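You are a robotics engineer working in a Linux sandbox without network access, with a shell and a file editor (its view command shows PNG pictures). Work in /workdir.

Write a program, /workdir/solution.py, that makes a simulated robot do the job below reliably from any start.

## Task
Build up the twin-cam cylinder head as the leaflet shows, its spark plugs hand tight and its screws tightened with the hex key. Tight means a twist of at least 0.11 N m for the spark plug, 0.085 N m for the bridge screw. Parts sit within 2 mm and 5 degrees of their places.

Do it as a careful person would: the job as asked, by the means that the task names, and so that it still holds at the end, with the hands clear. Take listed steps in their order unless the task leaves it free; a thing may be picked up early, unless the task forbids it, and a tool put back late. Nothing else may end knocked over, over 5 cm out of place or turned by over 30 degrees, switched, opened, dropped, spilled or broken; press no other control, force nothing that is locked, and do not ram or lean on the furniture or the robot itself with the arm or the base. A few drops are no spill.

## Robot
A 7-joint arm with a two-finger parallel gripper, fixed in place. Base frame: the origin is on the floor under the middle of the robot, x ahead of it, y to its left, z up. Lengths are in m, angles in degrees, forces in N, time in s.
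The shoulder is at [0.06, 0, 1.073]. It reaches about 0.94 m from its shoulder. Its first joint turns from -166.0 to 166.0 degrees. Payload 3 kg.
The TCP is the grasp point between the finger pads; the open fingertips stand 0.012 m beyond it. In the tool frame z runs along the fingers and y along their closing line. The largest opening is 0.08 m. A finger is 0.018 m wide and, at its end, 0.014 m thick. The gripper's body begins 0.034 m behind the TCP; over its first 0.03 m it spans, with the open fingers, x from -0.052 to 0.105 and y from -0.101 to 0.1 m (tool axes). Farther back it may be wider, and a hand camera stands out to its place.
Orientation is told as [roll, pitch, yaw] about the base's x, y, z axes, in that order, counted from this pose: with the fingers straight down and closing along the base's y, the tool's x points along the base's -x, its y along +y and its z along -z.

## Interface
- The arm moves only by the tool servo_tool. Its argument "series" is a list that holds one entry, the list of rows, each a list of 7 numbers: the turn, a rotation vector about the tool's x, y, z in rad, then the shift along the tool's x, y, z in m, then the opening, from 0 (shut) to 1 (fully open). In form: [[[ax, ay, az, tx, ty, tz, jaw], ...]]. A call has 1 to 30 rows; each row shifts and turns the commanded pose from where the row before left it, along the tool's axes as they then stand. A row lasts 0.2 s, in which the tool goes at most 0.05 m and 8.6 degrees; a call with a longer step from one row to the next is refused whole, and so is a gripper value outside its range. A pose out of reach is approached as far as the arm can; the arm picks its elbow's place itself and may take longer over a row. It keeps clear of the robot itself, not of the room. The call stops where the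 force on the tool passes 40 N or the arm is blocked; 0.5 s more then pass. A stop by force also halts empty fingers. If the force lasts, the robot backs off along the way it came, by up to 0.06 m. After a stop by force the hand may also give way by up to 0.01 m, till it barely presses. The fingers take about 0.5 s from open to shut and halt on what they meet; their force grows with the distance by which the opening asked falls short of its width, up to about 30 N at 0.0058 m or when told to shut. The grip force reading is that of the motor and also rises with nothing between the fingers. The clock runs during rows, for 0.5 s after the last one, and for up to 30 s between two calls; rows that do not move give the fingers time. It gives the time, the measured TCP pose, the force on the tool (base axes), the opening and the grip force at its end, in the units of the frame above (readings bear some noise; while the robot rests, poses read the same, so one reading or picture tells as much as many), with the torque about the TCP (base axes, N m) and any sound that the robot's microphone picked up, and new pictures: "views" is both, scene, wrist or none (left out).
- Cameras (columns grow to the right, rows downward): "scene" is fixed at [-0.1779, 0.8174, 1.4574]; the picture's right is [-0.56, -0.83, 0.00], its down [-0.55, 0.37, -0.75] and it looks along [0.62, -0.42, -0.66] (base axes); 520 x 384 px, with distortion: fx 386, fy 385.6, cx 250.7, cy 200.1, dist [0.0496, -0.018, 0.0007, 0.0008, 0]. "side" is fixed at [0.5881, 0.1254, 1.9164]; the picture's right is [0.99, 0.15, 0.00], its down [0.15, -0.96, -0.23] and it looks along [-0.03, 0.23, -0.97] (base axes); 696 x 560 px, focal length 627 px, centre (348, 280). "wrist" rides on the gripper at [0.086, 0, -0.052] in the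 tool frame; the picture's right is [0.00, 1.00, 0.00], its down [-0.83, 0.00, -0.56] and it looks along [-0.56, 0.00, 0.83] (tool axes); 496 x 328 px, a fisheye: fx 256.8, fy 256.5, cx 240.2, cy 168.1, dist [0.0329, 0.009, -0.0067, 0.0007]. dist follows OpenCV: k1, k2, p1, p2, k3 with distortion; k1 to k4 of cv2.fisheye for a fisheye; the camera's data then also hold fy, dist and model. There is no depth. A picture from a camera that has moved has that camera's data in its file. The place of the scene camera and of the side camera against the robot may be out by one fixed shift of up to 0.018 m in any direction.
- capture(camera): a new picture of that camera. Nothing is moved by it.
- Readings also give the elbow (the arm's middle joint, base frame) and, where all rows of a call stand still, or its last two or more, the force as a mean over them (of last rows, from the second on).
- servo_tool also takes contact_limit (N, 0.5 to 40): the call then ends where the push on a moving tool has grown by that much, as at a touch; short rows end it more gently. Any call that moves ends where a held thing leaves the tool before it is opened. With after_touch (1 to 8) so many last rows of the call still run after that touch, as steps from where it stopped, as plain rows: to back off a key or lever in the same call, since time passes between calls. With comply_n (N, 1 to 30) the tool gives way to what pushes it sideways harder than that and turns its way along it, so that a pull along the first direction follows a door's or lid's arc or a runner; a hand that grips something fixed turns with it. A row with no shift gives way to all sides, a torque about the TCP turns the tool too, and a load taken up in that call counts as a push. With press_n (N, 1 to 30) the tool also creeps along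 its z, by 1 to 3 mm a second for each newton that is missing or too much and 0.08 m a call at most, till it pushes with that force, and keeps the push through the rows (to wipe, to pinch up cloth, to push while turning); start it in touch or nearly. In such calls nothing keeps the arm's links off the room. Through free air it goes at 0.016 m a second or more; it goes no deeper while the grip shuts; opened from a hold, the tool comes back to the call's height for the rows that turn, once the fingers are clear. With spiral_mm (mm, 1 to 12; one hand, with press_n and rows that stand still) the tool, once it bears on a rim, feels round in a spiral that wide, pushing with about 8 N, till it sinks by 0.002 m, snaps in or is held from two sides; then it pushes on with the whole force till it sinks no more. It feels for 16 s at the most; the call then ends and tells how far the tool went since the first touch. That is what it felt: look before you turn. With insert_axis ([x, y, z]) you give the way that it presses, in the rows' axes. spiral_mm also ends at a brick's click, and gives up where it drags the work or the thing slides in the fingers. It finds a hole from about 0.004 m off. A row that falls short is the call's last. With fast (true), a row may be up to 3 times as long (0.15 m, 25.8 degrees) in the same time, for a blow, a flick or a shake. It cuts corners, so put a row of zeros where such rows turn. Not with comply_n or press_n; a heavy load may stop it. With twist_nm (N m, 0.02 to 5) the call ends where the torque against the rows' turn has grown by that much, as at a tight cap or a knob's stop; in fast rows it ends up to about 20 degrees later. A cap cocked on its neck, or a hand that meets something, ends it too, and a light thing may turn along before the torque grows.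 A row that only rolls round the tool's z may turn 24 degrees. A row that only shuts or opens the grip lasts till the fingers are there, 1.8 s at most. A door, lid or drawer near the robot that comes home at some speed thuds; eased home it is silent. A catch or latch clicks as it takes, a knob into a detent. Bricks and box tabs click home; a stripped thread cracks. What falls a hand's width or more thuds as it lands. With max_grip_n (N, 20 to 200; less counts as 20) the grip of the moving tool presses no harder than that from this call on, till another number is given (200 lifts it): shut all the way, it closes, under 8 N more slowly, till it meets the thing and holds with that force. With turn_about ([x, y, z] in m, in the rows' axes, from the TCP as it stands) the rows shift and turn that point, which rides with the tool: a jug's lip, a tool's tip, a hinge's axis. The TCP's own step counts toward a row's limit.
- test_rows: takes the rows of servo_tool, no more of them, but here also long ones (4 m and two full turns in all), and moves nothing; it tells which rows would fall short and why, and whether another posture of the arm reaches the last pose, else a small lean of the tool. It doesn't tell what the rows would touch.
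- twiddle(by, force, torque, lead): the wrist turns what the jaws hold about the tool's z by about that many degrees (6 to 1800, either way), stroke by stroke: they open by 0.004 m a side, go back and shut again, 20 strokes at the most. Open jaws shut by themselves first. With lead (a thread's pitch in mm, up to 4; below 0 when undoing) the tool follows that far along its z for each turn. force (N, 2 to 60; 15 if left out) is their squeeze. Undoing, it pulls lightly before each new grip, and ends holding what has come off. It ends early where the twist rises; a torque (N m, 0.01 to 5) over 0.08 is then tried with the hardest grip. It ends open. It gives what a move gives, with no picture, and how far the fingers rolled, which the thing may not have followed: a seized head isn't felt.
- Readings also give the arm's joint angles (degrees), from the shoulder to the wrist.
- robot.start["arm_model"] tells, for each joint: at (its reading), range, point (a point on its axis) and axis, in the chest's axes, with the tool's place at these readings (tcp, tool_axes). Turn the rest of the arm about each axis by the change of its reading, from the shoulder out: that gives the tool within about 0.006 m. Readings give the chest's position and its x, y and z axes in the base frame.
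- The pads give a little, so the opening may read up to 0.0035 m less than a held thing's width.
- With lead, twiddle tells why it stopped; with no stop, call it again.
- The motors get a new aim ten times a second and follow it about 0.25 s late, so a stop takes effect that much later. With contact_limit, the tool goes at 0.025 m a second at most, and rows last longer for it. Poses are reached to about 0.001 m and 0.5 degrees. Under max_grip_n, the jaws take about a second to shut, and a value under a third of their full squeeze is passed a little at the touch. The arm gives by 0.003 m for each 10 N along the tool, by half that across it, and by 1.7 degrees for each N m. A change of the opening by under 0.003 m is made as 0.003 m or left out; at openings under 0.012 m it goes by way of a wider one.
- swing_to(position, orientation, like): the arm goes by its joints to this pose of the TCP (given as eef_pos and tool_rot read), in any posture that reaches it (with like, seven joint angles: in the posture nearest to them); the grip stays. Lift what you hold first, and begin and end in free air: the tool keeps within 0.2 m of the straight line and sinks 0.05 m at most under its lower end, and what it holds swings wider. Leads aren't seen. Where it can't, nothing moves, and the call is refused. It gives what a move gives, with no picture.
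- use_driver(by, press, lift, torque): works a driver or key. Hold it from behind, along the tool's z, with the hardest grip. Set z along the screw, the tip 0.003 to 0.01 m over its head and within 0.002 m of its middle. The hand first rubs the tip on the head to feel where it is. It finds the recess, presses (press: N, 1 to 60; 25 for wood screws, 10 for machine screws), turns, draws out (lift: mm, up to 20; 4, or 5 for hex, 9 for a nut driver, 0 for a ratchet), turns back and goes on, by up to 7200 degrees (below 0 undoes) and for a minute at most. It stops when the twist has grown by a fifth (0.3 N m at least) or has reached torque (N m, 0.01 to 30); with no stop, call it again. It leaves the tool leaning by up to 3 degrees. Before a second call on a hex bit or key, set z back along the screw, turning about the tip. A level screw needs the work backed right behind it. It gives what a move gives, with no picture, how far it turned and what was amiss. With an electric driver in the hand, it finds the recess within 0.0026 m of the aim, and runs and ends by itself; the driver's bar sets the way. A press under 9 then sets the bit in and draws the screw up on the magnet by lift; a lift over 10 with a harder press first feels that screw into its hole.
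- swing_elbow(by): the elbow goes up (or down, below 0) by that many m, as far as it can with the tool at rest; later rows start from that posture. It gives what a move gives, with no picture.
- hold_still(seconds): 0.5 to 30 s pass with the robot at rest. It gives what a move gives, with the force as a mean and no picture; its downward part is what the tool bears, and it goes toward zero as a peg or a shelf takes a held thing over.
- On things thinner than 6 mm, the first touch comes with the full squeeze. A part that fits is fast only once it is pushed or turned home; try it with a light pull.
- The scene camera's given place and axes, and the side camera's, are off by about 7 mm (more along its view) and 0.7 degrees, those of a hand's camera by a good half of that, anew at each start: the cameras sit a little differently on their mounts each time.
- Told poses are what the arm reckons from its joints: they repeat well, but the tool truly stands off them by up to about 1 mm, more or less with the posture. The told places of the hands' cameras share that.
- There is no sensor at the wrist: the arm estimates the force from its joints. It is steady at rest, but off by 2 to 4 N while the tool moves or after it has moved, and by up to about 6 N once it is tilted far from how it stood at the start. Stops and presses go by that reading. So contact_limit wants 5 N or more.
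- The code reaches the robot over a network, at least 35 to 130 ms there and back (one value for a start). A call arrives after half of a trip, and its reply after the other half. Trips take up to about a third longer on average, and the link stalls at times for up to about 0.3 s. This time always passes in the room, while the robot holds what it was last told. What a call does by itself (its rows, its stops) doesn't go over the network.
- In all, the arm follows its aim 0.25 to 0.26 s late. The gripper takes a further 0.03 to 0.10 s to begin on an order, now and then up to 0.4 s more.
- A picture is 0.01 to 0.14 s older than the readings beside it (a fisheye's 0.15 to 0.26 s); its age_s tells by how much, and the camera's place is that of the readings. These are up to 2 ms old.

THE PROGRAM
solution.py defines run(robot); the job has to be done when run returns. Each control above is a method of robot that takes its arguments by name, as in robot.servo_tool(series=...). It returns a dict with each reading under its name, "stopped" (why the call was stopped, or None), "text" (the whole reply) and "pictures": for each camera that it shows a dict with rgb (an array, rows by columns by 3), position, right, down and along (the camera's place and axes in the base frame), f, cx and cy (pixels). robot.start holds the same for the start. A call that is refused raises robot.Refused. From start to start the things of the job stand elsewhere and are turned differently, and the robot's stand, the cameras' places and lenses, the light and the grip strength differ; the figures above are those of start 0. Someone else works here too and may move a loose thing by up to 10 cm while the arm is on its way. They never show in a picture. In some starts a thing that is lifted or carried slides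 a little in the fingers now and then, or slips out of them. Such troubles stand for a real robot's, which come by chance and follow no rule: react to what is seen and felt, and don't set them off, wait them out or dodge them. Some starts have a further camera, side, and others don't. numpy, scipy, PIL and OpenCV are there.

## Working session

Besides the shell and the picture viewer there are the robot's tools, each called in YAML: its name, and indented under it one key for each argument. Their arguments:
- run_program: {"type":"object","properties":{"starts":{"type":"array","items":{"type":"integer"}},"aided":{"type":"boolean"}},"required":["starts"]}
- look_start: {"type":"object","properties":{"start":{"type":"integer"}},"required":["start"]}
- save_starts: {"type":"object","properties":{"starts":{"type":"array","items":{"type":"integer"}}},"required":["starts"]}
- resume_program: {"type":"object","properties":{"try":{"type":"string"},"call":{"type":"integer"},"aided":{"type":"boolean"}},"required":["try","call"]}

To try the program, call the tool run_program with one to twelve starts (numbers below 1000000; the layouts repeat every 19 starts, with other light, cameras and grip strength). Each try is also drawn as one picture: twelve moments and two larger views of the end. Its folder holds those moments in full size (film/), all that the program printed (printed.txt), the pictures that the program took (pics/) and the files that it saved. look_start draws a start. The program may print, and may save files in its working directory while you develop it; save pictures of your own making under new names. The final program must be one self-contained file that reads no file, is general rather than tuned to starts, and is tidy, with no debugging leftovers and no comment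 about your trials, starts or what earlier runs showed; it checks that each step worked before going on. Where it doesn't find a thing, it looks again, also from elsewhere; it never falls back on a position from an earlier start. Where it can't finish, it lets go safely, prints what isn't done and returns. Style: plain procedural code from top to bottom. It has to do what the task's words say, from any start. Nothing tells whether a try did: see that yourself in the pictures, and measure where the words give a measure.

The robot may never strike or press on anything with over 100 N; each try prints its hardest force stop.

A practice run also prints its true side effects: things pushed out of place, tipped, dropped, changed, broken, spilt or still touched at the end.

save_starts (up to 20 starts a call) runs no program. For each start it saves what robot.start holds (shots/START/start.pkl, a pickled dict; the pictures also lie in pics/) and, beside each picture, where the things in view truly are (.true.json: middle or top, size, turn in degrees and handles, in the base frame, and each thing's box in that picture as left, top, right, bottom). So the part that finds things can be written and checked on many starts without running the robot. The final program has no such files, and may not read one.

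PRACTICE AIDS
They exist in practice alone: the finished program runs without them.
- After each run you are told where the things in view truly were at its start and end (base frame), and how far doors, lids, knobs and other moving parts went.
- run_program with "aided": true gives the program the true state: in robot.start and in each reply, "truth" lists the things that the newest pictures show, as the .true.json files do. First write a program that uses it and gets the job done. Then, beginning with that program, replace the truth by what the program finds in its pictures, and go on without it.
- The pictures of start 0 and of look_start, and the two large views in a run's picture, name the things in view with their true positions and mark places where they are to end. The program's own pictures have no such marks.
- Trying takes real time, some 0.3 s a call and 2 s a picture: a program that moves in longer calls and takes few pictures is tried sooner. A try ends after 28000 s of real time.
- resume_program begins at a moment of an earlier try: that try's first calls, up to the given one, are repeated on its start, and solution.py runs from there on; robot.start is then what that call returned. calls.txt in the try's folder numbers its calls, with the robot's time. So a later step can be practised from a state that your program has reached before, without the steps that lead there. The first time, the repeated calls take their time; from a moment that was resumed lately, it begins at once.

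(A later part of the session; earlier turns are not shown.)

```bash
cd /workdir && cat src/30_edges* src/35_shapes*
```

```text
# ---------------------------------------------------------------- fitting outlines to pictures
# A mark is a row of nine numbers: a point of an outline, the outline's direction there, and the
# change of colour that is to be expected from its left side to its right side.

LIGHTER = np.full(3, 3 ** -0.5)
WARMER = unit([1, 0.2, -1.2])


def line_marks(a, b, change, n):
    a, b = np.array(a, float), np.array(b, float)
    points = a + ((np.arange(n) + 0.5) / n)[:, None] * (b - a)
    return np.hstack([points, np.tile(unit(b - a), (n, 1)), np.tile(change, (n, 1))])


def ring_marks(centre, r, change, n):
    """Marks round a level circle; the change is from inside to outside."""
    a = np.linspace(0, 2 * np.pi, n, endpoint=False)
    out = np.stack([np.cos(a), np.sin(a), 0 * a], 1)
    return np.hstack([centre + r * out, np.cross(Z, out), np.tile(change, (n, 1))])


def rectangle_marks(centre, half_x, half_y, change, step):
    """Marks round a level rectangle; the change is from inside to outside."""
    corners = centre + np.array([[-1, -1, 0], [1, -1, 0], [1, 1, 0], [-1, 1, 0]]) * [half_x, half_y, 0]
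    return np.vstack([line_marks(a, b, change, max(3, int(np.linalg.norm(b - a) / step)))
                      for a, b in zip(corners, np.roll(corners, -1, 0))])


def find_edges(cam, marks, pose, reach):
    """Look across each mark for its edge. Gives the pixels found, their normals, which marks show, and which were found."""
    at = project(cam, apply(pose, marks[:, :3]))
    along = unit(project(cam, apply(pose, marks[:, :3] + 1e-4 * marks[:, 3:6])) - at)
    across = np.stack([-along[:, 1], along[:, 0]], 1)
    steps = np.arange(-reach - 2, reach + 2.01, 0.25)
    profile = sample(cam['rgb'], at[:, None] + steps[None, :, None] * across[:, None])
    slope = 4 * gaussian_filter1d((profile * marks[:, None, 6:]).sum(2), 2.5, axis=1, order=1)[:, 7:-7]
    steps, every = steps[7:-7], np.arange(len(at))
    peaks = (slope[:, 1:-1] >= slope[:, :-2]) & (slope[:, 1:-1] >= slope[:, 2:])
    best = (slope[:, 1:-1] * peaks * np.exp(-0.5 * (steps[1:-1] / reach) ** 2)).argmax(1) + 1
    before, top, after = slope[every, best - 1], slope[every, best], slope[every, best + 1]
    offset = steps[best] + 0.125 * np.clip((before - after) / np.minimum(before - 2 * top + after, -1e-6), -2, 2)
    shows = sample(cam['clear'], at[None])[0] > 0.99
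    return at + offset[:, None] * across, across, shows, shows & peaks[every, best - 1] & (top > 4)


def fit_pose(cams, outline, pose, slack, reaches=(6, 4, 2.5, 2), axes=None):
    """Move a pose so that the outline lies on edges in the pictures.

    outline(eye) gives the marks as seen from a point in the thing's own frame. slack tells how far the
    pose may be out: three shifts (m) and three turns (degrees) along the axes, about their origin.
    Gives the pose, and the share of the marks in view that lie on an edge.
    """
    axes = shift(pose[:3, 3]) if axes is None else axes
    scale = np.concatenate([slack[:3], np.radians(slack[3:])])
    local, x, share = inverse(axes) @ pose, np.zeros(6), 0.0
    for reach in reaches:
        seen, shown = [], 0
        for cam in cams:
            marks = outline(apply(inverse(pose), cam['pose'][:3, 3]))
            pixels, across, shows, found = find_edges(cam, marks, pose, reach)
            seen.append((cam, marks[found, :3], pixels[found], across[found]))
            shown += shows.sum()

        def misses(x):
            moved = axes @ nudge(x * scale) @ local
            return np.concatenate([((project(c, apply(moved, p)) - q) * n).sum(1) for c, p, q, n in seen])

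        if len(misses(x)) < 8:
            return pose, 0.0
        for _ in range(5):
            miss = misses(x)
            slope = np.stack([(misses(x + 1e-3 * e) - miss) / 1e-3 for e in np.eye(6)], 1)
            weighted = slope.T / (1 + (miss / (0.25 * reach)) ** 2)
            x = x - np.linalg.solve(weighted @ slope + np.eye(6), weighted @ miss + x)
        pose = axes @ nudge(x * scale) @ local
        share = (np.abs(misses(x)) < 0.9).sum() / max(shown, 1)
    return pose, share


def edge_strength(cam, marks, poses):
    """For each pose and mark, how plainly the picture shows that edge there, from 0 to 1."""
    at, ahead = (project(cam, points @ poses[:, :3, :3].transpose(0, 2, 1) + poses[:, None, :3, 3])
                 for points in (marks[:, :3], marks[:, :3] + 1e-4 * marks[:, 3:6]))
    across = 1.5 * unit(ahead - at)[..., ::-1] * [-1, 1]
    soft = cv2.GaussianBlur(cam['rgb'], (0, 0), 1)
    change = ((sample(soft, at + across) - sample(soft, at - across)) * marks[:, 6:]).sum(2)
    return np.clip(change / 35, 0, 1) * sample(cam['clear'], at)


def best_shift(cam, marks, pose, reach):
    """The shift in pixels that brings the marks onto the strongest edges."""
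    at = project(cam, apply(pose, marks[:, :3]))
    along = unit(project(cam, apply(pose, marks[:, :3] + 1e-4 * marks[:, 3:6])) - at)
    across = 2 * np.stack([-along[:, 1], along[:, 0]], 1)
    soft = cv2.GaussianBlur(cam['rgb'], (0, 0), 1.2)
    shifts = grid(reach, reach, 1)[..., :2].reshape(-1, 1, 2)
    change = ((sample(soft, at + across + shifts) - sample(soft, at - across + shifts)) * marks[:, 6:]).sum(2)
    return shifts[(np.clip(change, -50, 50) * sample(cam['clear'], at + shifts)).sum(1).argmax(), 0]


# ---------------------------------------------------------------- the shapes of things
# A shape is a list of convex solids, given in mm in the thing's own frame.

WOOD, BLACK, STEEL, WHITE, BLUE, RED, BROWN, GREEN, FLOOR, MIRROR = range(10)
COLOURS = np.array([[62, 46, 25], [8, 8, 8], [45, 45, 45], [90, 88, 82], [12, 28, 62], [62, 12, 12], [42, 26, 15], [12, 32, 16], [35, 25, 22], [30, 24, 15]])


def solid(corners, colour):
    """A convex solid: its corners, its planes, and points along its edges with the two normals that meet there."""
    corners = np.array(corners, float) / 1000
    hull = ConvexHull(corners)
    edges = []
    for face, neighbours in enumerate(hull.neighbors):
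        for k, other in enumerate(neighbours):
            first, second = hull.equations[[face, other], :3]
            if other > face and first @ second < 0.9999:
                a, b = corners[np.delete(hull.simplices[face], k)]
                n = int(np.clip(np.linalg.norm(b - a) / 0.002, 1, 30))
                edges += [[*(a + (i + 0.5) / n * (b - a)), *unit(b - a), *first, *second] for i in range(n)]
    return dict(corners=corners, planes=np.unique(hull.equations.round(6), axis=0), edges=np.array(edges), colour=colour)


def box(low, high, colour):
    return solid([(x, y, z) for x in (low[0], high[0]) for y in (low[1], high[1]) for z in (low[2], high[2])], colour)


def circle(r, sides=20):
    a = np.linspace(0, 2 * np.pi, sides, endpoint=False)
    return r * np.stack([np.cos(a), np.sin(a)], 1)


def post(low, high, r, colour, at=(0, 0), top_r=None):
    """A cylinder or cone along z."""
    return solid([(*(p + at), z) for z, size in ((low, r), (high, top_r or r)) for p in circle(size)], colour)


def bar(low, high, section, colour):
    """A prism along x."""
    return solid([(x, *p) for x in (low, high) for p in section], colour)


def lobe(middle, toward):
    nose = 15 * np.array([np.sin(np.radians(toward)), np.cos(np.radians(toward))])
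    return bar(middle - 6.2, middle + 6.2, [*circle(12), *(circle(5, 12) + nose)], STEEL)


def camshaft(colour, hub, timing):
    return ([bar(-78, -8.3, circle(8.8), BLACK), bar(-8.3, 8.3, circle(9), colour), bar(8.3, 78, circle(8.8), BLACK),
             bar(78, 99.3, circle(11), STEEL), bar(-101, -78, circle(11), STEEL), bar(-106.5, -100, circle(14), STEEL),
             bar(-112, -106.5, circle(25.5), BLACK), bar(-112 - hub, -112, circle(20), colour)]
            + [lobe(x, timing * np.sign(x)) for x in (-59.5, -24.5, 24.5, 59.5)])


def tappet(r):
    return [post(0, 24, r, MIRROR), post(11, 13.3, r + 0.03, BLACK)]


def bridge():
    """A bar on three feet, with the half-round bearings between them."""
    feet = [[(-72, 0), (-54.3, 0), (-52, 7), (-72, 7)], [(-72, 7), (-52, 7), (-47, 11), (-72, 11)],
            [(-31.7, 0), (0, 0), (0, 7), (-34, 7)], [(-34, 7), (0, 7), (0, 11), (-39, 11)]]
    return ([box((-9, -72, 11), (9, 72, 18), MIRROR)]
            + [bar(-9, 9, np.array(foot) * [side, 1], MIRROR) for foot in feet for side in (-1, 1)]
            + [post(-0.1, 18.1, r, BLACK, (0, y)) for y, r in ((-64, 2.9), (-19, 3.5), (19, 3.5), (64, 2.9))])


OCTAGON = np.array([(y * a, z * b) for y, z in ((8.2, 6), (4.6, 9.7)) for a in (-1, 1) for b in (-1, 1)])
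SHAPES = {
    'plug': [post(0, 12.8, 6.6, BLACK), post(12.8, 21.7, 8.9, STEEL), post(21.7, 32.6, 10.3, STEEL),
             post(32.6, 67.7, 6, WHITE), post(67.7, 75.8, 2.5, STEEL)],
    'large tappet': tappet(15),
    'small tappet': tappet(13) + [post(23, 24.1, 9.75, BLACK)],
    'inlet cam': camshaft(BLUE, 14, -44),
    'exhaust cam': camshaft(RED, 1.5, 44),
    'bridge': bridge(),
    'screw': [post(0, 24.8, 2.75, BLACK), post(24.8, 30.6, 4.8, BLACK)],
    'key': [solid([(x * a, *(p * size)) for x, size in ((33.2, 1), (36.7, 0.6)) for a in (-1, 1) for p in OCTAGON], RED),
            post(-24.5, -9, 4.5, RED, top_r=8), post(-102, -24.5, 2.6, BLACK), box((-5, -4, 9), (5, 4, 9.8), BLACK)],
    'stand': [box((-35, -35, 0), (35, 35, 40), BROWN)],
    'block': [box((-115, -30, 0), (115, 30, 20), BROWN)]
             + [post(19, 20.1, r, BLACK, (x, 0)) for x, r in ((-95, 3.2), (-65, 3.2), (-35, 3.2), (-5, 3.2), (40, 7), (90, 7))],
    'rack': [box((-100, -70, 0), (100, 70, 8), BROWN)]
            + [bar(x - 6.5, x + 6.5, [(y, 0), (y, 20.5), (y + 15 * a, 35.5), (y + 18 * a, 34), (y + 18 * a, 0)], BROWN)
               for x in (-88, 88) for y in (-40, 40) for a in (-1, 1)],
    'leaflet': [bar(-210, 210, [(2, 0), (0, 3), (166, 249), (168, 246)], WHITE)],
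    'head': [box((-121, -96, -82), (121, 96, -73), GREEN), box((-94, -67, -73), (94, 67, -16), STEEL), box((-97.5, -72, -16), (97.5, 72, 0), STEEL)]
            + [part for a in (-1, 1) for b in (-1, 1) for part in (
                post(-73, -66, 6.5, STEEL, (109 * a, 84 * b)), post(22, 31, 3.5, STEEL, (88 * a, 19 * b)),
                box((79 * a, 0, 0), (97.5 * a, 72 * b, 22.5), STEEL), box((8 * a, 66 * b, -59), (76 * a, 77 * b, -21), STEEL),
                box((11 * a, 77 * b, -43), (17 * a, 88 * b, -37), STEEL), box((67 * a, 77 * b, -43), (73 * a, 88 * b, -37), STEEL))],
}
TIP = -0.102 * Z        # the key's tip, in its own frame


def corners_of(kind):
    return np.vstack([part['corners'] for part in SHAPES[kind]])


def size_of(kind):
    return np.ptp(corners_of(kind), axis=0).max()


def middle_of(kind, pose):
    return apply(pose, (corners_of(kind).min(0) + corners_of(kind).max(0)) / 2)


def cast(shape, origins, ways, up=None):
    """For each ray, how far it goes till it meets the shape (infinity if it does not), and the colour there.

    Polished steel mirrors the bench, but not on faces that are turned up.
    """
    far = np.full(np.broadcast(origins, ways).shape[:-1], np.inf)
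    colour = np.full(far.shape, WOOD)
    for part in shape:
        normals, offsets = part['planes'][:, :3], part['planes'][:, 3]
        facing = ways @ normals.T + 1e-12
        meets = -(origins @ normals.T + offsets) / facing
        entries = np.where(facing < 0, meets, -np.inf)
        entry = entries.max(-1)
        nearer = (entry < np.where(facing > 0, meets, np.inf).min(-1)) & (entry < far) & (entry > 0)
        far[nearer], colour[nearer] = entry[nearer], part['colour']
        if part['colour'] == MIRROR and up is not None:
            colour[nearer & ((normals @ up)[entries.argmax(-1)] > 0.13)] = STEEL
    return far, colour


def outline_of(shape, eye, up=Z, others=()):
    """Marks along the edges at which the colour changes, as seen from a point in the shape's frame.

    Others are further shapes, with their poses in that frame, which may hide it or stand behind it.
    """
    edges = np.vstack([part['edges'] for part in shape])
    sight = edges[:, :3] - eye
    first, second = (edges[:, 6:9] * sight).sum(1), (edges[:, 9:] * sight).sum(1)
    sharp = (edges[:, 6:9] * edges[:, 9:]).sum(1) < 0.8
    keep = (first * second < 0) | (sharp & (first < 0))
    edges, sight = edges[keep], sight[keep]
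    side = 0.0004 * unit(np.cross(sight, edges[:, 3:6]))
    ways = unit(np.stack([sight, sight - side, sight + side]))
    far, colour = cast(shape, eye, ways, up)
    own = np.isfinite(far[1:]).any(0)
    for other, pose in others:
        depth, tint = cast(other, apply(inverse(pose), eye), ways @ pose[:3, :3], up @ pose[:3, :3])
        far, colour = np.minimum(far, depth), np.where(depth < far, tint, colour)
    faint = (colour[1] == colour[2]) | np.isin(colour[1:], (WOOD, MIRROR)).all(0)
    keep = (far[0] > np.linalg.norm(sight, axis=1) - 0.0005) & own & ~faint
    return np.hstack([edges[:, :6], unit(COLOURS[colour[2]] - COLOURS[colour[1]])])[keep]


def surface_of(kind):
    return np.vstack([part['edges'][::2, :3] for part in SHAPES[kind]] + [corners_of(kind)])


def covered(cam, kind, pose, margin, colours=()):
    """Where a picture shows a thing, with a margin in pixels. Its parts in these colours are left out."""
    cover = np.zeros(cam['rgb'].shape[:2], np.uint8)
    for part in SHAPES[kind]:
        points = apply(pose, np.vstack([part['corners'], part['edges'][:, :3]]))
        points = points[angle(points - cam['pose'][:3, 3], cam['pose'][:3, 2]) < 80]
        if len(points) and part['colour'] not in colours:
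            cv2.fillConvexPoly(cover, cv2.convexHull(project(cam, points).round().astype(np.int32)), 1)
    return cv2.dilate(cover, np.ones((2 * margin + 1,) * 2, np.uint8)) > 0


def outline_among(thing, pose):
    """The outline of a thing in a pose, among the things near it, as a function of the eye's place."""
    others = [(SHAPES[other['kind']], inverse(pose) @ other['pose']) for other in things
              if other is not thing and other is not arm['load'] and np.linalg.norm(other['pose'][:3, 3] - pose[:3, 3])
              < 0.08 + (size_of(other['kind']) + size_of(thing['kind'])) / 2]
    return lambda eye: outline_of(SHAPES[thing['kind']], eye, pose[2, :3], others)
```

```bash
cd /workdir && cat src/50_survey*; cat dev/debug.py dev/mk.py dev/ed.py dev/lg
```

```text
# ---------------------------------------------------------------- finding things on the bench

def lying(height, pitch):
    return shift(0, 0, height) @ turn(Y, pitch)


# For each kind, in the order of the search: how many there are, and the ways in which it rests on the bench.
STOCK = {
    'leaflet': (1, [shift(0, 0, 0)]),
    'key': (1, [shift(0, 0, 0.112), shift(0, 0, 0.0082) @ turn(X, 87)]),
    'inlet cam': (1, [shift(0, 0, 0.036), lying(0.018, 4)]),
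    'exhaust cam': (1, [shift(0, 0, 0.036), lying(0.018, 4)]),
    'block': (1, [shift(0, 0, 0)]),
    'rack': (1, [shift(0, 0, 0)]),
    'bridge': (2, [shift(0, 0, 0)]),
    'plug': (2, [lying(0.010, 90) @ shift(0, 0, -0.038)]),
    'large tappet': (4, [shift(0, 0, 0), lying(0.015, 90) @ shift(0, 0, -0.012)]),
    'small tappet': (4, [shift(0, 0, 0), lying(0.013, 90) @ shift(0, 0, -0.012), lying(0.024, 180)]),
    'screw': (4, [lying(0.0043, 84) @ shift(0, 0, -0.0155)]),
    'stand': (1, [shift(0, 0, 0)]),
}
CAMS = 'inlet cam', 'exhaust cam'
TAPPETS = 'large tappet', 'small tappet'
RODS = 'plug', 'screw'
ROUND = TAPPETS + RODS


def hues(rgb):
    """Redness, blueness and brightness, on a log scale."""
    level = np.log(rgb + 2)
    return level[..., 0] - level[..., 1], level[..., 2] - level[..., 1], level.mean(-1)


def learn_wood(cams):
    spots = apply(room['head'], grid(0.5, 0.15, 0.005) - [0, 0.04, DECK])
    red, blue, _ = hues(np.vstack([sample(cam['rgb'], project(cam, spots))[sample(cam['clear'], project(cam, spots)) > 0.99] for cam in cams]))
    yellowish = (blue < -0.2) & (red > 0.05) & (red < 0.5)
    room['wood'] = np.percentile(red[yellowish], 40), np.median(blue[yellowish])


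def sort_colours(cam):
    """One layer for each colour, told against the bench's wood; all are zero where the picture does not count."""
    red, blue, light = hues(cv2.GaussianBlur(cam['rgb'], (0, 0), 0.6))
    red, blue = red - room['wood'][0], blue - room['wood'][1]
    wooden = np.hypot(red, blue) < 0.06
    light = light - (np.clip(np.median(light[wooden]), 4.3, 5.0) if wooden.sum() > 2000 else 4.7)
    grey, lit = blue - red > 0.28, light > -1.3
    label = np.select([red > 0.5, lit & (blue > 0.65), lit & (red < -0.38) & (blue < 0.28), (light < -1.05) | (grey & (light < -0.55)),
                       grey, blue > 0.15, red > 0.07], [RED, BLUE, GREEN, BLACK, STEEL, FLOOR, BROWN], WOOD)
    cam['colours'] = np.eye(len(COLOURS), dtype=np.float32)[label] * cam['clear'][..., None]


def blank_out(cams, thing, spared=(BROWN, GREEN)):
    """Take a thing that is known out of the pictures' colour layers. Bases, on which others may lie, are spared."""
    for cam in cams:
        cam['colours'][covered(cam, thing['kind'], thing['pose'], 1, spared)] = 0


def colour_map(cams, spots):
    """The share of each colour at a grid of points, from the pictures that look most squarely down on them."""
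    votes = np.zeros(spots.shape[:2] + (len(COLOURS),), np.float32)
    for cam in cams:
        square = np.clip(-unit(spots - cam['pose'][:3, 3])[..., 2], 0, 1)
        rows, columns = np.flatnonzero((square > 0.55).any(1)), np.flatnonzero((square > 0.55).any(0))
        if len(rows):
            part = np.s_[rows[0]:rows[-1] + 1, columns[0]:columns[-1] + 1]
            votes[part] += sample(cam['colours'], project(cam, spots[part])) * square[part][..., None] ** 12
    return votes / (votes.sum(2, keepdims=True) + 0.002)


def top_view(kind, rest, step):
    """A resting thing from above, as weights for its colours and for the rim around it, and its mean height."""
    corners = apply(rest, corners_of(kind))
    half = step * np.ceil((np.linalg.norm(corners[:, :2], axis=1).max() + 0.007) / step)
    above = grid(half, half, step) + Z
    far, colour = cast(SHAPES[kind], apply(inverse(rest), above), -rest[2, :3])
    inside = np.isfinite(far)
    if kind == 'leaflet':
        inside &= above[..., 1] < 0.03
    colour[(colour == WHITE) | (colour == MIRROR)] = STEEL
    gap = step * cv2.distanceTransform(np.uint8(~inside), cv2.DIST_L2, 3)
    layers = {c: inside & (colour == c) for c in np.unique(colour[inside])}
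    layers['rim'] = (gap > 0.0025) & (gap < 0.007) & ~np.isfinite(far)
    total = sum(layer.sum() ** 0.5 for layer in layers.values())
    return {c: np.float32(layer / layer.sum() ** 0.5 / total) for c, layer in layers.items()}, np.mean(1 - far[inside])


def likely_poses(cams, kind, zone):
    """Where the pictures look like a thing of this kind, as scores and poses, the best first."""
    found, step = [], 0.0015 if size_of(kind) < 0.1 else 0.003
    for rest in STOCK[kind][1]:
        layers, height = top_view(kind, rest, step)
        spots = apply(zone['pose'], grid(*zone['half'], step) + height * Z)
        shares = colour_map(cams, spots)
        unknown = 1 - shares.sum(2)
        maps = {c: shares[..., c] for c in layers if c != 'rim'}
        maps['rim'] = shares[..., WOOD] + shares[..., GREEN] + (0 if BROWN in maps else shares[..., BROWN] + 0.5 * shares[..., FLOOR])
        size = len(layers['rim'])
        best, best_yaw = np.zeros(unknown.shape), np.zeros(unknown.shape)
        yaws = range(-20, 21, 2) if kind == 'leaflet' else range(0, 360, 10 if size_of(kind) < 0.1 else 4)
        for yaw in [0] if kind in ROUND and abs(rest[2, 2]) > 0.9 else yaws:
            turned = cv2.getRotationMatrix2D((size // 2, size // 2), -yaw, 1)
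            score = sum(cv2.filter2D(maps[c] + 0.5 * unknown, -1, cv2.warpAffine(layer, turned, (size, size)))
                        for c, layer in layers.items())
            best_yaw[score > best] = yaw
            best = np.maximum(best, score)
        for _ in range(STOCK[kind][0] + 3):
            row, column = np.unravel_index(best.argmax(), best.shape)
            found.append((best[row, column], shift(spots[row, column] - height * Z) @ frame(zone['pose'][:3, :3]) @ turn(Z, best_yaw[row, column]) @ rest))
            cv2.circle(best, (int(column), int(row)), 8, 0, -1)
    return sorted(found, key=lambda item: -item[0])


def best_views(cams, kind, pose, n=4):
    """The pictures that show a thing best, without what other things hide."""
    points = apply(pose, corners_of(kind)[::3])[None]
    views = [dict(cam, clear=cam['colours'].sum(2)) for cam in cams]
    worth = [sample(view['clear'], project(view, points)).mean() / np.linalg.norm(view['pose'][:3, 3] - pose[:3, 3]) ** 2 for view in views]
    return [views[i] for i in np.argsort(worth)[::-1][:n] if worth[i] > 0.35 * max(worth)]


def upright(kind, pose):
    """A round thing's pose, turned about its own axis so that its y axis is level."""
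    if kind not in ROUND:
        return pose
    down = -pose[2, :3] if abs(pose[2, 2]) < 0.9 else pose[0, :3]
    return pose @ turn(Z, heading(down))


def refit(views, thing, rise=0.0002, tilt=0.1, reaches=(6, 4, 2.5, 2)):
    """Set a thing's pose by its outline in pictures, and tell how well that fits. Its height and tilt may be out by so much."""
    kind, pose = thing['kind'], thing['pose']
    pose, share = fit_pose(views, outline_among(thing, pose), pose, (0.005, 0.005, rise, tilt, tilt, 5), reaches,
                           shift(middle_of(kind, pose)))
    thing['pose'] = upright(kind, pose)
    return share


def fit_roll(views, thing, rolls):
    """Turn a camshaft about its axis so that its lobes stand as the pictures show them."""
    tries = []
    for roll in rolls:
        pose = thing['pose'] @ turn(X, roll)
        outline = outline_among(thing, pose)

        def lobes(eye):
            marks = outline(eye)
            return marks[(abs(marks[:, 0]) < 0.07) & (np.hypot(marks[:, 1], marks[:, 2]) > 0.0115)]

        tries.append(fit_pose(views, lobes, pose, (1e-4, 1e-4, 1e-4, 8, 0.01, 0.01), (3, 2), pose))
    thing['pose'] = max(tries, key=lambda item: item[1])[0]


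def lies_flat(thing):
    """Whether there is bare bench under all of a thing."""
    return headroom(relief(0.001, thing), thing['pose'][None], surface_of(thing['kind'])) > apply(
        thing['pose'], surface_of(thing['kind']))[:, 2].min() - room['bench'] - 0.001


def gap_under(thing):
    """How far a thing's lowest points are over what lies beneath them; below zero if they are sunk into it."""
    points = apply(thing['pose'], corners_of(thing['kind']))
    above = points[points[:, 2] < points[:, 2].min() + 0.001] + 0.012 * Z
    falls = [cast(SHAPES[other['kind']], apply(inverse(other['pose']), above), -other['pose'][2, :3])[0].min()
             for other in things if other is not thing and other is not arm['load']]
    return min(above[:, 2].min() - room['bench'], *falls) - 0.012


def locate(views, thing):
    """A thing's exact pose from several pictures, and how well its outline fits. What lies on the bare bench has a known height."""
    kind, first = thing['kind'], thing['pose']
    if kind not in GRIPS:
        return refit(views, thing)
    refit(views, thing, 0.003, 4, (9, 6, 4, 2.5))
    if kind in CAMS:
        fit_roll(views, thing, range(0, 360, 20))
    if kind in CAMS or kind == 'key' and first[2, 2] > 0.9:
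        return refit(views, thing, 0.001, 3)
    if not lies_flat(thing):
        thing['pose'] = shift(0, 0, -gap_under(thing)) @ thing['pose']
        return refit(views, thing, 0.0005, 3)
    start, end = (middle_of(kind, pose) * [1, 1, 0] for pose in (first, thing['pose']))
    thing['pose'] = shift(end) @ turn(Z, heading((thing['pose'] @ inverse(first))[:3, 0])) @ shift(-start) @ first
    return refit(views, thing)


def of_kind(kind):
    return [thing for thing in things if thing['kind'] == kind]


def missing():
    return [kind for kind in STOCK if len(of_kind(kind)) < STOCK[kind][0]]


def add_thing(cams, thing):
    things.append(thing)
    blank_out(cams, thing)


def forget(thing):
    things[:] = [other for other in things if other is not thing]


def search(cams, zone):
    """Look through pictures for all that is missing."""
    for cam in cams:
        sort_colours(cam)
    for thing in things:
        if thing is not arm['load']:
            blank_out(cams, thing)
    for kind in missing():
        if kind == 'stand':
            for base in of_kind('block') + of_kind('rack'):
                blank_out(cams, base, ())
        for score, pose in likely_poses(cams, kind, zone):
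            if kind not in missing() or score < (0.55 if kind in CAMS else 0.62):
                break
            if any(np.linalg.norm(middle_of(kind, pose) - middle_of(kind, other['pose'])) < 0.01 for other in of_kind(kind)):
                continue
            thing, views = dict(kind=kind, pose=pose, fitted=False), best_views(cams, kind, pose)
            if len(views) > (kind in GRIPS) and (locate(views, thing) > 0.45 or kind == 'leaflet'):
                add_thing(cams, thing)


def overhead(target, height):
    """An easy tool pose whose camera looks down on a point, as squarely as it can."""
    ways = np.array([(spin, lean) for spin in (0, 180) for lean in (-34, -20, 0, 20, 34, 50)])
    views = [viewpoint(target, height, *way) for way in ways]
    joints, reached = solve_joints(views)
    slant = np.array([angle((view @ room['mount'])[:3, 2], -Z) for view in views])
    return views[np.argmin(slant / 15 + 6 * strain(joints) + abs(ways[:, 0] - spin_of(arm['pose'])) / 300 + 100 * ~reached)]


def survey(rows):
    """Pictures from above of the bench, along rows of (y, height, x's) in the head's frame."""
    cams = []
    for y, height, xs in rows:
        for x in xs:
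            spot = apply(room['head'], (x, y, -DECK))
            if radius(spot) < 0.98:
                spot -= unit((spot - SHOULDER) * [1, 1, 0]) * max(0, radius(spot) - 0.85)
                view = overhead(spot, height)
                spare = min(view[2, 3] - room['bench'] - 0.16, headroom(relief(0.02), view[None], hand_points())[0] - 0.03)
                travel(shift(0, 0, max(0, -spare)) @ view, 0.17)
                cams.append(look())
    return cams


FIRST_ROWS = [(-0.17, 0.27, np.linspace(-0.51, 0.51, 7)), (-0.02, 0.35, (0.42, 0.25, -0.25, -0.42)), (0.12, 0.27, np.linspace(-0.51, 0.51, 7))]
SECOND_ROWS = [(-0.24, 0.22, np.linspace(-0.56, 0.56, 8)), (-0.06, 0.22, np.linspace(-0.56, 0.56, 8)), (0.17, 0.22, np.linspace(-0.56, 0.56, 8))]
# ---- dev only
import pickle, base64, zlib, time, traceback
np.set_printoptions(suppress=True, linewidth=200)
_S = dict(calls=0, t=0, depth=0, truth=[], cp=0)
_log = open('log.txt', 'a')
_all = open('all.txt', 'a')
_print = print
def log(*a):
    _print('%4d %5.0f' % (_S['calls'], _S['t']), '  ' * _S['depth'], *a, file=_log, flush=True)
def print(*a):
    _print(_S['calls'], *a); log('PRINT', *a)
def save(name, obj):
    pickle.dump(obj, open(name + '.pkl', 'wb'))
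def mm(v):
    return np.round(np.array(v) * 1000, 1)
def unpack(s):
    return pickle.loads(zlib.decompress(base64.b64decode(s)))
def bare():
    memo = {id(t): {k: v for k, v in t.items() if k != 'mapped'} for t in things}
    a = {k: v for k, v in arm.items() if k != 'robot'}
    if a.get('load'): a['load'] = memo.get(id(a['load']))
    return a, dict(room), list(memo.values())
def checkpoint():
    save('cp_%d' % _S['calls'], bare() + (_S['calls'],)); log('CHECKPOINT')
def restore(robot, cp):
    arm.update(cp[0], robot=robot); room.update(cp[1]); things[:] = cp[2]; _S['calls'] = cp[3]
    take_readings(robot.start)
def tail(r):
    return ' | '.join(l for l in r['text'].split('\n') if not l.startswith(('chest', 'elbow', 'joint angles', 'tool_rot', 'eef', 'wrist_f', 't:', 'truth', 'torque', 'mean force', 'gripper', 'joints allow', 'opening', 'hardest press', 'stops so far'))).replace('the force on the tool', 'force')[:200]
_call = call
def call(name, **k):
    _S['calls'] += 1
    try: r = _call(name, **k)
    except Trouble as e:
        log('REFUSED', name, e); raise
    _S['t'] = r.get('t', _S['t'])
    if 'truth' in r and r.get('pictures'): _S['truth'] = r['truth']
    _print(_S['calls'], name, '%.1f' % _S['t'], show(arm['pose']), 'rot', np.round(r.get('tool_rot', 0), 1), 'F', arm['force'], 'T', r.get('torque'), 'open %.1f' % (arm['opening'] * 1000), 'g', r.get('gripper_force'), 'J', arm['joints'].round().astype(int), {a: b for a, b in k.items() if a != 'series'}, len(k['series'][0]) if 'series' in k else '', tail(r), file=_all, flush=True)
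    if r.get('stopped') or name != 'servo_tool' or 'press_n' in k: log('*', name, show(arm['pose']), 'F', arm['force'], tail(r))
    return r
def show(v):
    if isinstance(v, np.ndarray) and v.shape == (4, 4) and 'head' in room:
        h = inverse(room['head']) @ v
        return '<%.1f %.1f %.1f|%.2f %.2f %.2f>' % (*(h[:3, 3] * 1000), *h[:3, 2])
    if isinstance(v, dict) and 'kind' in v: return v['kind'] + show(v['pose'])
    if isinstance(v, dict) and 'use' in v: return 'grip(use %d w %.0f)' % (v['use'], v['width'] * 1000)
    if isinstance(v, dict) and 'rgb' in v: return 'cam%s' % v.get('n')
    if isinstance(v, dict): return '{' + ' '.join('%s=%s' % (k, show(x)) for k, x in v.items()) + '}'
    if isinstance(v, (list, tuple)): return '[' + ' '.join(show(x) for x in v[:4]) + ']'
    if isinstance(v, (float, np.floating)): return '%.4g' % v
    if isinstance(v, np.ndarray): return str(v.round(3)) if v.size < 4 else '..'
    return str(v)
_look = look
def look(*a):
    cam = _look(*a); cam['n'] = _S['calls']
    save('c%04d' % _S['calls'], (dict(cam, rgb=None, clear=None), bare(), _S['truth']))
    return cam
_NAME = {'plug': 'spark plug', 'inlet cam': 'inlet camshaft', 'exhaust cam': 'exhaust camshaft', 'bridge': 'bearing bridge', 'screw': 'bridge screw'}
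def versus(kind, pose):
    c = [t for t in _S['truth'] if t['name'] == _NAME.get(kind, kind) or kind == 'key' == t['name'][-3:]]
    if not c: return ''
    m = middle_of(kind, pose); t = min(c, key=lambda t: np.linalg.norm(m - t['centre']))
    return 'TRUE-me %s tilt %s me %.1f' % (mm(room['head'][:3, :3].T @ (t['centre'] - m)), t.get('tilt'), angle(pose[:3, 2], Z))
def traced(name, after=None):
    f = globals()[name]
    def g(*a, **k):
        if not after: log(name, *map(show, a))
        _S['depth'] += 1
        try: r = f(*a, **k)
        finally: _S['depth'] -= 1
        if after or r is not None: log(name, '->', show(r), after(*a) if after else '')
        return r
    globals()[name] = g
for _n in ('install fetch approach insert set_down stow put_aside find_again look_round take_stock drag rake press_home tighten_plug tighten_screw hold_key return_key recover wind_up').split():
    traced(_n)
traced('refit', lambda v, t, *a: show(t) + ' ' + show(v) + ' ' + versus(t['kind'], t['pose']))
traced('gauge', lambda c: show(c) + ' ' + versus(arm['load']['kind'], arm['pose'] @ arm['held']) + ' held-nominal ' + str(mm((arm['held'] - inverse(arm['grip']['pose']))[:3, 3])))
traced('lower', lambda g, *a: show(arm['pose']) + ' off ' + str(mm((arm['pose'] - g)[:3, 3])) + ' F ' + str(arm['force']))
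traced('grasp', lambda t, n: show(arm['grip']) + ' n%d open %.1f' % (n, arm['opening'] * 1000))
for _n in ('best_pick', 'plan_drag', 'plan_stroke', 'sits', 'second_look', 'find_head', 'measure_head', 'match_deck'): traced(_n, lambda *a: '')
traced('search', lambda *a: 'missing ' + str(missing()))
_forget = forget
def forget(t):
    log('forget', show(t)); _forget(t)
_add_thing = add_thing
def add_thing(cams, t):
    log('FOUND', show(t), versus(t['kind'], t['pose'])); _add_thing(cams, t)
_persist = persist
def persist(*a):
    if not arm['load'] or a[0].__name__ == 'g': checkpoint()
    return _persist(*a)
_run = run
CP = None
def run(robot):
    global start_up, prepare
    try:
        if CP:
            start_up = lambda robot: restore(robot, CP)
            if 'spread' in CP[1]: prepare = lambda: None
        _run(robot)
    except Exception:
        log(traceback.format_exc()); print(traceback.format_exc()[-400:])
    print('end t=%.0f cpu=%.0f' % (_S['t'], time.process_time()))
import sys, glob, pickle, base64, zlib, re
src = ''.join(open(f).read() for f in sorted(glob.glob('/workdir/src/[0-9]*.py')))
if len(sys.argv) > 1:
    src += '\n' + open('/workdir/dev/debug.py').read()
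    for f in sys.argv[1:]:
        e = open(f).read()
        e = re.sub(r'LOAD\((.*?)\)', lambda m: 'unpack(%r)' % base64.b64encode(zlib.compress(open(m.group(1).strip('\'"'), 'rb').read())).decode(), e)
        src += '\n' + e
compile(src, 'solution.py', 'exec')
open('/workdir/solution.py', 'w').write(src.rstrip('\n') + '\n')
print(src.count('\n'), 'lines')
def sub(f,a,b,n=1):
    import glob
    f=glob.glob('/workdir/src/'+f+'*')[0]
    s=open(f).read(); assert s.count(a)>=1,(f,a)
    assert n==0 or s.count(a)==1,('many',f,a)
    open(f,'w').write(s.replace(a,b))
def cut(f,a,b,new=''):
    """replace from a up to (not including) b; b None = end"""
    import glob
    f=glob.glob('/workdir/src/'+f+'*')[0]
    s=open(f).read(); i=s.index(a); j=len(s) if b is None else s.index(b,i+1)
    open(f,'w').write(s[:i]+new+s[j:])
#!/bin/bash
# lg run from to [grep -v pattern]
awk -v a=$2 -v b=$3 '$1>=a && $1<=b' /workdir/runs/$1*/log.txt | grep -v "CHECKP\|fetch\|approach -> True\|search -> None missing \[\]\|set_down\|\* servo_tool.*stopped in row [0-9]*: \(the \)\?force${4:+\\|$4}" | sed 's/joints allow[^|]*| //; s/  */ /g; s/-\?0\.00\([ >]\)/0\1/g; s/1\.00\([ >]\)/1\1/g; s/\[0\. 0\. 1\.\]//; s/ F \[[^]]*\]//' | cut -c1-${W:-170}
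```

```bash
cd /workdir && ls runs | tail -15; for s in "22 766" "24 620" "24 643" "14 583" "25 144"; do set -- $s; echo == $s; awk -v a=$(($2-2)) -v b=$(($2+2)) '$1>=a && $1<=b' runs/027_start$1/all.txt | cut -c1-420; done
```

```text
026_start14
026_start20
026_start29
027_start0
027_start14
027_start2
027_start22
027_start23
027_start24
027_start25
027_start26
027_start27
027_start28
027_start30
027_start31
== 22 766
764 use_driver 2503.6 <88.0 -64.1 152.1|-0.02 -0.01 -1.00> rot [ -0.6   1.  -85.1] F [0.8 0.4 0.1] T [-0.07, 0.11, 0.04] open 17.1 g 37.7 J [  4   7 -14 125   3  49  73] {'by': 3600, 'press': 10, 'lift': 5, 'torque': 0.25}  turned: 869.0
765 use_driver 2549.7 <88.6 -63.4 143.6|0.01 -0.03 -1.00> rot [-0.4  2.1  9.7] F [-1.8  1.6  1.7] T [-0.13, -0.06, -0.2] open 17.1 g 38.1 J [ -1   8  -8 125   0  49 -19] {'by': 3600, 'press': 10, 'lift': 5, 'torque': 0.25}  turned: 684.0 | stopped: the twist has grown
766 servo_tool 2552.2 <87.9 -63.1 148.3|0.02 -0.03 -1.00> rot [-0.8  1.9 11.4] F [ 1.5  0.5 -0.9] T [0.02, 0.26, -0.07] open 17.1 g 37.9 J [ -1   7  -8 125   0  49 -20] {} 10 stopped in row 10: force passed its limit at 42 N (the readings are from after the stop); the commanded pose is now the measured one
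767 servo_tool 2554.7 <88.6 82.9 181.1|-0.01 -0.01 -1.00> rot [ 0.5  0.1 37.4] F [0.7 0.4 0.4] T [-0.13, 0.13, -0.15] open 17.1 g 37.7 J [ -5  28  -3  88   2  64 -46] {} 7 
768 servo_tool 2555.5 <87.6 83.9 186.6|0.01 -0.00 -1.00> rot [-0.2  0.3 37.4] F [ 1.   1.8 -0.3] T [-0.15, 0.11, -0.06] open 17.1 g 38.4 J [ -4  28  -4  88   2  64 -46] {} 1 
== 24 620
618 use_driver 1746.3 <-88.7 -63.6 154.0|-0.01 -0.01 -1.00> rot [ -0.2   0.7 -29.6] F [0.4 0.3 1.7] T [0.03, -0.09, -0.07] open 17.0 g 39.2 J [ 56  20   6 106  -2  54  92] {'by': 3600, 'press': 10, 'lift': 5, 'torque': 0.25}  turned: 795.0
619 use_driver 1787.0 <-88.2 -64.2 146.0|0.01 0.00 -1.00> rot [ -0.5   0.5 102.2] F [1.  0.3 1.2] T [-0.04, -0.17, -0.05] open 17.0 g 38.8 J [ 38  22  26 107 -13  54 -32] {'by': 3600, 'press': 10, 'lift': 5, 'torque': 0.25}  turned: 599.0 | stopped: the twist has grown
620 servo_tool 1789.8 <-87.5 -63.6 151.9|0.01 0.00 -1.00> rot [ -0.3   0.2 103.7] F [0.2 0.1 2.9] T [-0.03, -0.11, -0.03] open 17.0 g 39.3 J [ 37  22  27 106 -12  54 -34] {} 10 stopped in row 10: force passed its limit at 42 N (the readings are from after the stop); the commanded pose is now the measured one
621 servo_tool 1792.3 <-45.3 76.4 179.6|0.00 -0.01 -1.00> rot [  0.3   0.3 104. ] F [ 1.1 -0.3  0.9] T [0.03, 0.09, 0.0] open 17.0 g 39.7 J [ 42  46  22  63 -17  74 -41] {} 7 
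622 servo_tool 1793.1 <-46.1 78.7 185.7|0.00 -0.01 -1.00> rot [  0.3   0.2 104. ] F [ 1.1 -0.2  0.8] T [0.07, -0.04, -0.07] open 17.0 g 38.6 J [ 42  46  22  61 -17  76 -42] {} 1 
== 24 643
641 use_driver 2131.7 <87.9 -64.3 144.5|0.00 0.00 -1.00> rot [-0.3  0.  66.7] F [1.  0.2 0.9] T [-0.03, -0.15, -0.03] open 17.0 g 39.2 J [ 28  17  18 114  -7  51 -16] {'by': 3600, 'press': 10, 'lift': 5, 'torque': 0.25}  turned: 814.0 | stopped: the twist has grown
642 servo_tool 2134.3 <88.1 -65.7 145.4|0.00 -0.01 -1.00> rot [ 0.   0.4 68.3] F [  2.6   2.2 -34.2] T [0.19, -0.2, -0.13] open 17.0 g 38.8 J [ 28  16  19 114  -7  51 -18] {} 10 
643 servo_tool 2135.6 <87.8 -65.8 150.9|0.00 -0.00 -1.00> rot [-0.2  0.2 68.3] F [0.6 0.6 1.1] T [-0.07, -0.11, 0.01] open 17.0 g 39.0 J [ 28  16  19 114  -7  52 -18] {} 7 stopped in row 2: force passed its limit at 44 N (the readings are from after the stop); the commanded pose is now the measured one
644 servo_tool 2136.8 <88.6 -67.0 253.9|0.00 -0.01 -1.00> rot [ 0.1  0.7 68.3] F [-0.2  0.1 -1.1] T [0.0, -0.06, -0.07] open 17.0 g 39.5 J [ 27  10  20 106  -4  66 -20] {} 3 
645 swing_to 2138.9 <101.3 78.1 258.6|-0.00 0.00 -1.00> rot [-0.2 -0.2 90.6] F [-0.1  0.  -0.1] T [0.0, -0.12, -0.1] open 17.0 g 38.6 J [ 43  39   2  60  -1  81 -46] {'position': [0.5935701480323553, 0.5207098484328505, 1.0795435398195576], 'orientation': [0.0, -3.6005151216039596e-10, 90.39551011683997], 'like': [44.29884887508149, 39.77308061698551, 0.0006285037841942219, 58.93783804745664, 0.00989740177035333, 81.
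== 14 583
581 use_driver 2043.8 <88.4 -64.7 144.3|0.00 0.01 -1.00> rot [-0.5 -0.2 66.9] F [-0.9 -1.2  0.4] T [0.29, -0.24, 0.16] open 17.0 g 40.7 J [ 19  -2   7 138   0  43 -41] {'by': 3600, 'press': 10, 'lift': 5, 'torque': 0.25}  turned: 417.0 | stopped: the twist has grown
582 servo_tool 2046.4 <89.2 -66.9 145.2|-0.00 0.00 -1.00> rot [-0.2 -0.1 67.6] F [  5.6   1.3 -36.2] T [0.31, -0.26, -0.02] open 17.0 g 41.1 J [ 19  -3   7 139   0  44 -42] {} 10 
583 servo_tool 2047.7 <89.9 -68.1 150.4|-0.00 0.01 -1.00> rot [-0.6 -0.5 67.8] F [-0.8  0.8  3.8] T [-0.08, -0.31, -0.14] open 17.0 g 41.3 J [ 19  -4   7 139   0  44 -42] {} 8 stopped in row 2: force passed its limit at 49 N (the readings are from after the stop); the commanded pose is now the measured one
584 servo_tool 2049.1 <89.5 -67.3 254.2|0.00 0.00 -1.00> rot [-0.1  0.1 67.7] F [-0.6 -2.  -0.3] T [0.26, -0.09, -0.04] open 17.0 g 40.9 J [ 19 -12   7 131   1  61 -43] {} 3 
585 swing_to 2050.7 <88.2 84.6 257.7|0.00 -0.00 -1.00> rot [ 0.1  0.1 65.5] F [-0.4 -0.7 -0.7] T [0.15, -0.05, 0.07] open 17.0 g 41.2 J [ 16  13   4 101  -1  67 -45] {'position': [0.644440929290694, 0.21234170287538434, 1.0797586664974235], 'orientation': [0.0, -3.6005151216039596e-10, 65.61621304897783], 'like': [19.96996324630387, 12.45755840722753, 0.0006969235590546496, 100.99399349052676, -0.002847705968806124, 
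== 25 144
142 servo_tool 571.2 <-54.9 39.9 63.3|0.20 -0.17 -0.97> rot [ 0.1 15.  95.2] F [ 1.4 -1.7 -0.2] T [0.37, 0.1, -0.14] open 0.0 g 27.3 J [ 61  32   0  99 -10  62 -29] {} 3 
143 servo_tool 572.0 <-55.2 40.0 44.2|0.20 -0.17 -0.97> rot [ 0.  15.  95.2] F [-0.1 -0.4  0.1] T [0.13, 0.02, -0.23] open 0.0 g 26.9 J [ 62  34  -2  99  -9  60 -29] {} 1 
144 servo_tool 574.3 <-55.2 40.1 23.6|0.20 -0.17 -0.97> rot [ 0.  15.  95.2] F [ 0.4 -0.7  0.4] T [0.19, 0.15, -0.18] open 0.0 g 0.1 J [ 62  36  -2  99  -9  58 -29] {'contact_limit': 8} 10 stopped in row 9: force passed its limit at 40 N (the readings are from after the stop); the commanded pose is now the measured one
145 servo_tool 575.8 <-55.1 40.0 23.6|0.20 -0.17 -0.97> rot [ 0.  15.  95.2] F [ 0.6 -1.   0.8] T [0.22, 0.09, -0.23] open 0.0 g 0.0 J [ 62  36  -2  99  -9  58 -29] {'contact_limit': 8} 3 stopped in row 3: force changed by as much as was asked; the commanded pose now lies on the row's line, as far along as the tool got
146 servo_tool 577.0 <-54.9 39.2 63.5|0.20 -0.17 -0.97> rot [ 0.  15.  95.2] F [ 2.2 -0.6 -1.9] T [0.14, 0.26, -0.19] open 0.0 g 0.0 J [ 62  32  -1  99  -9  62 -29] {} 3 
```

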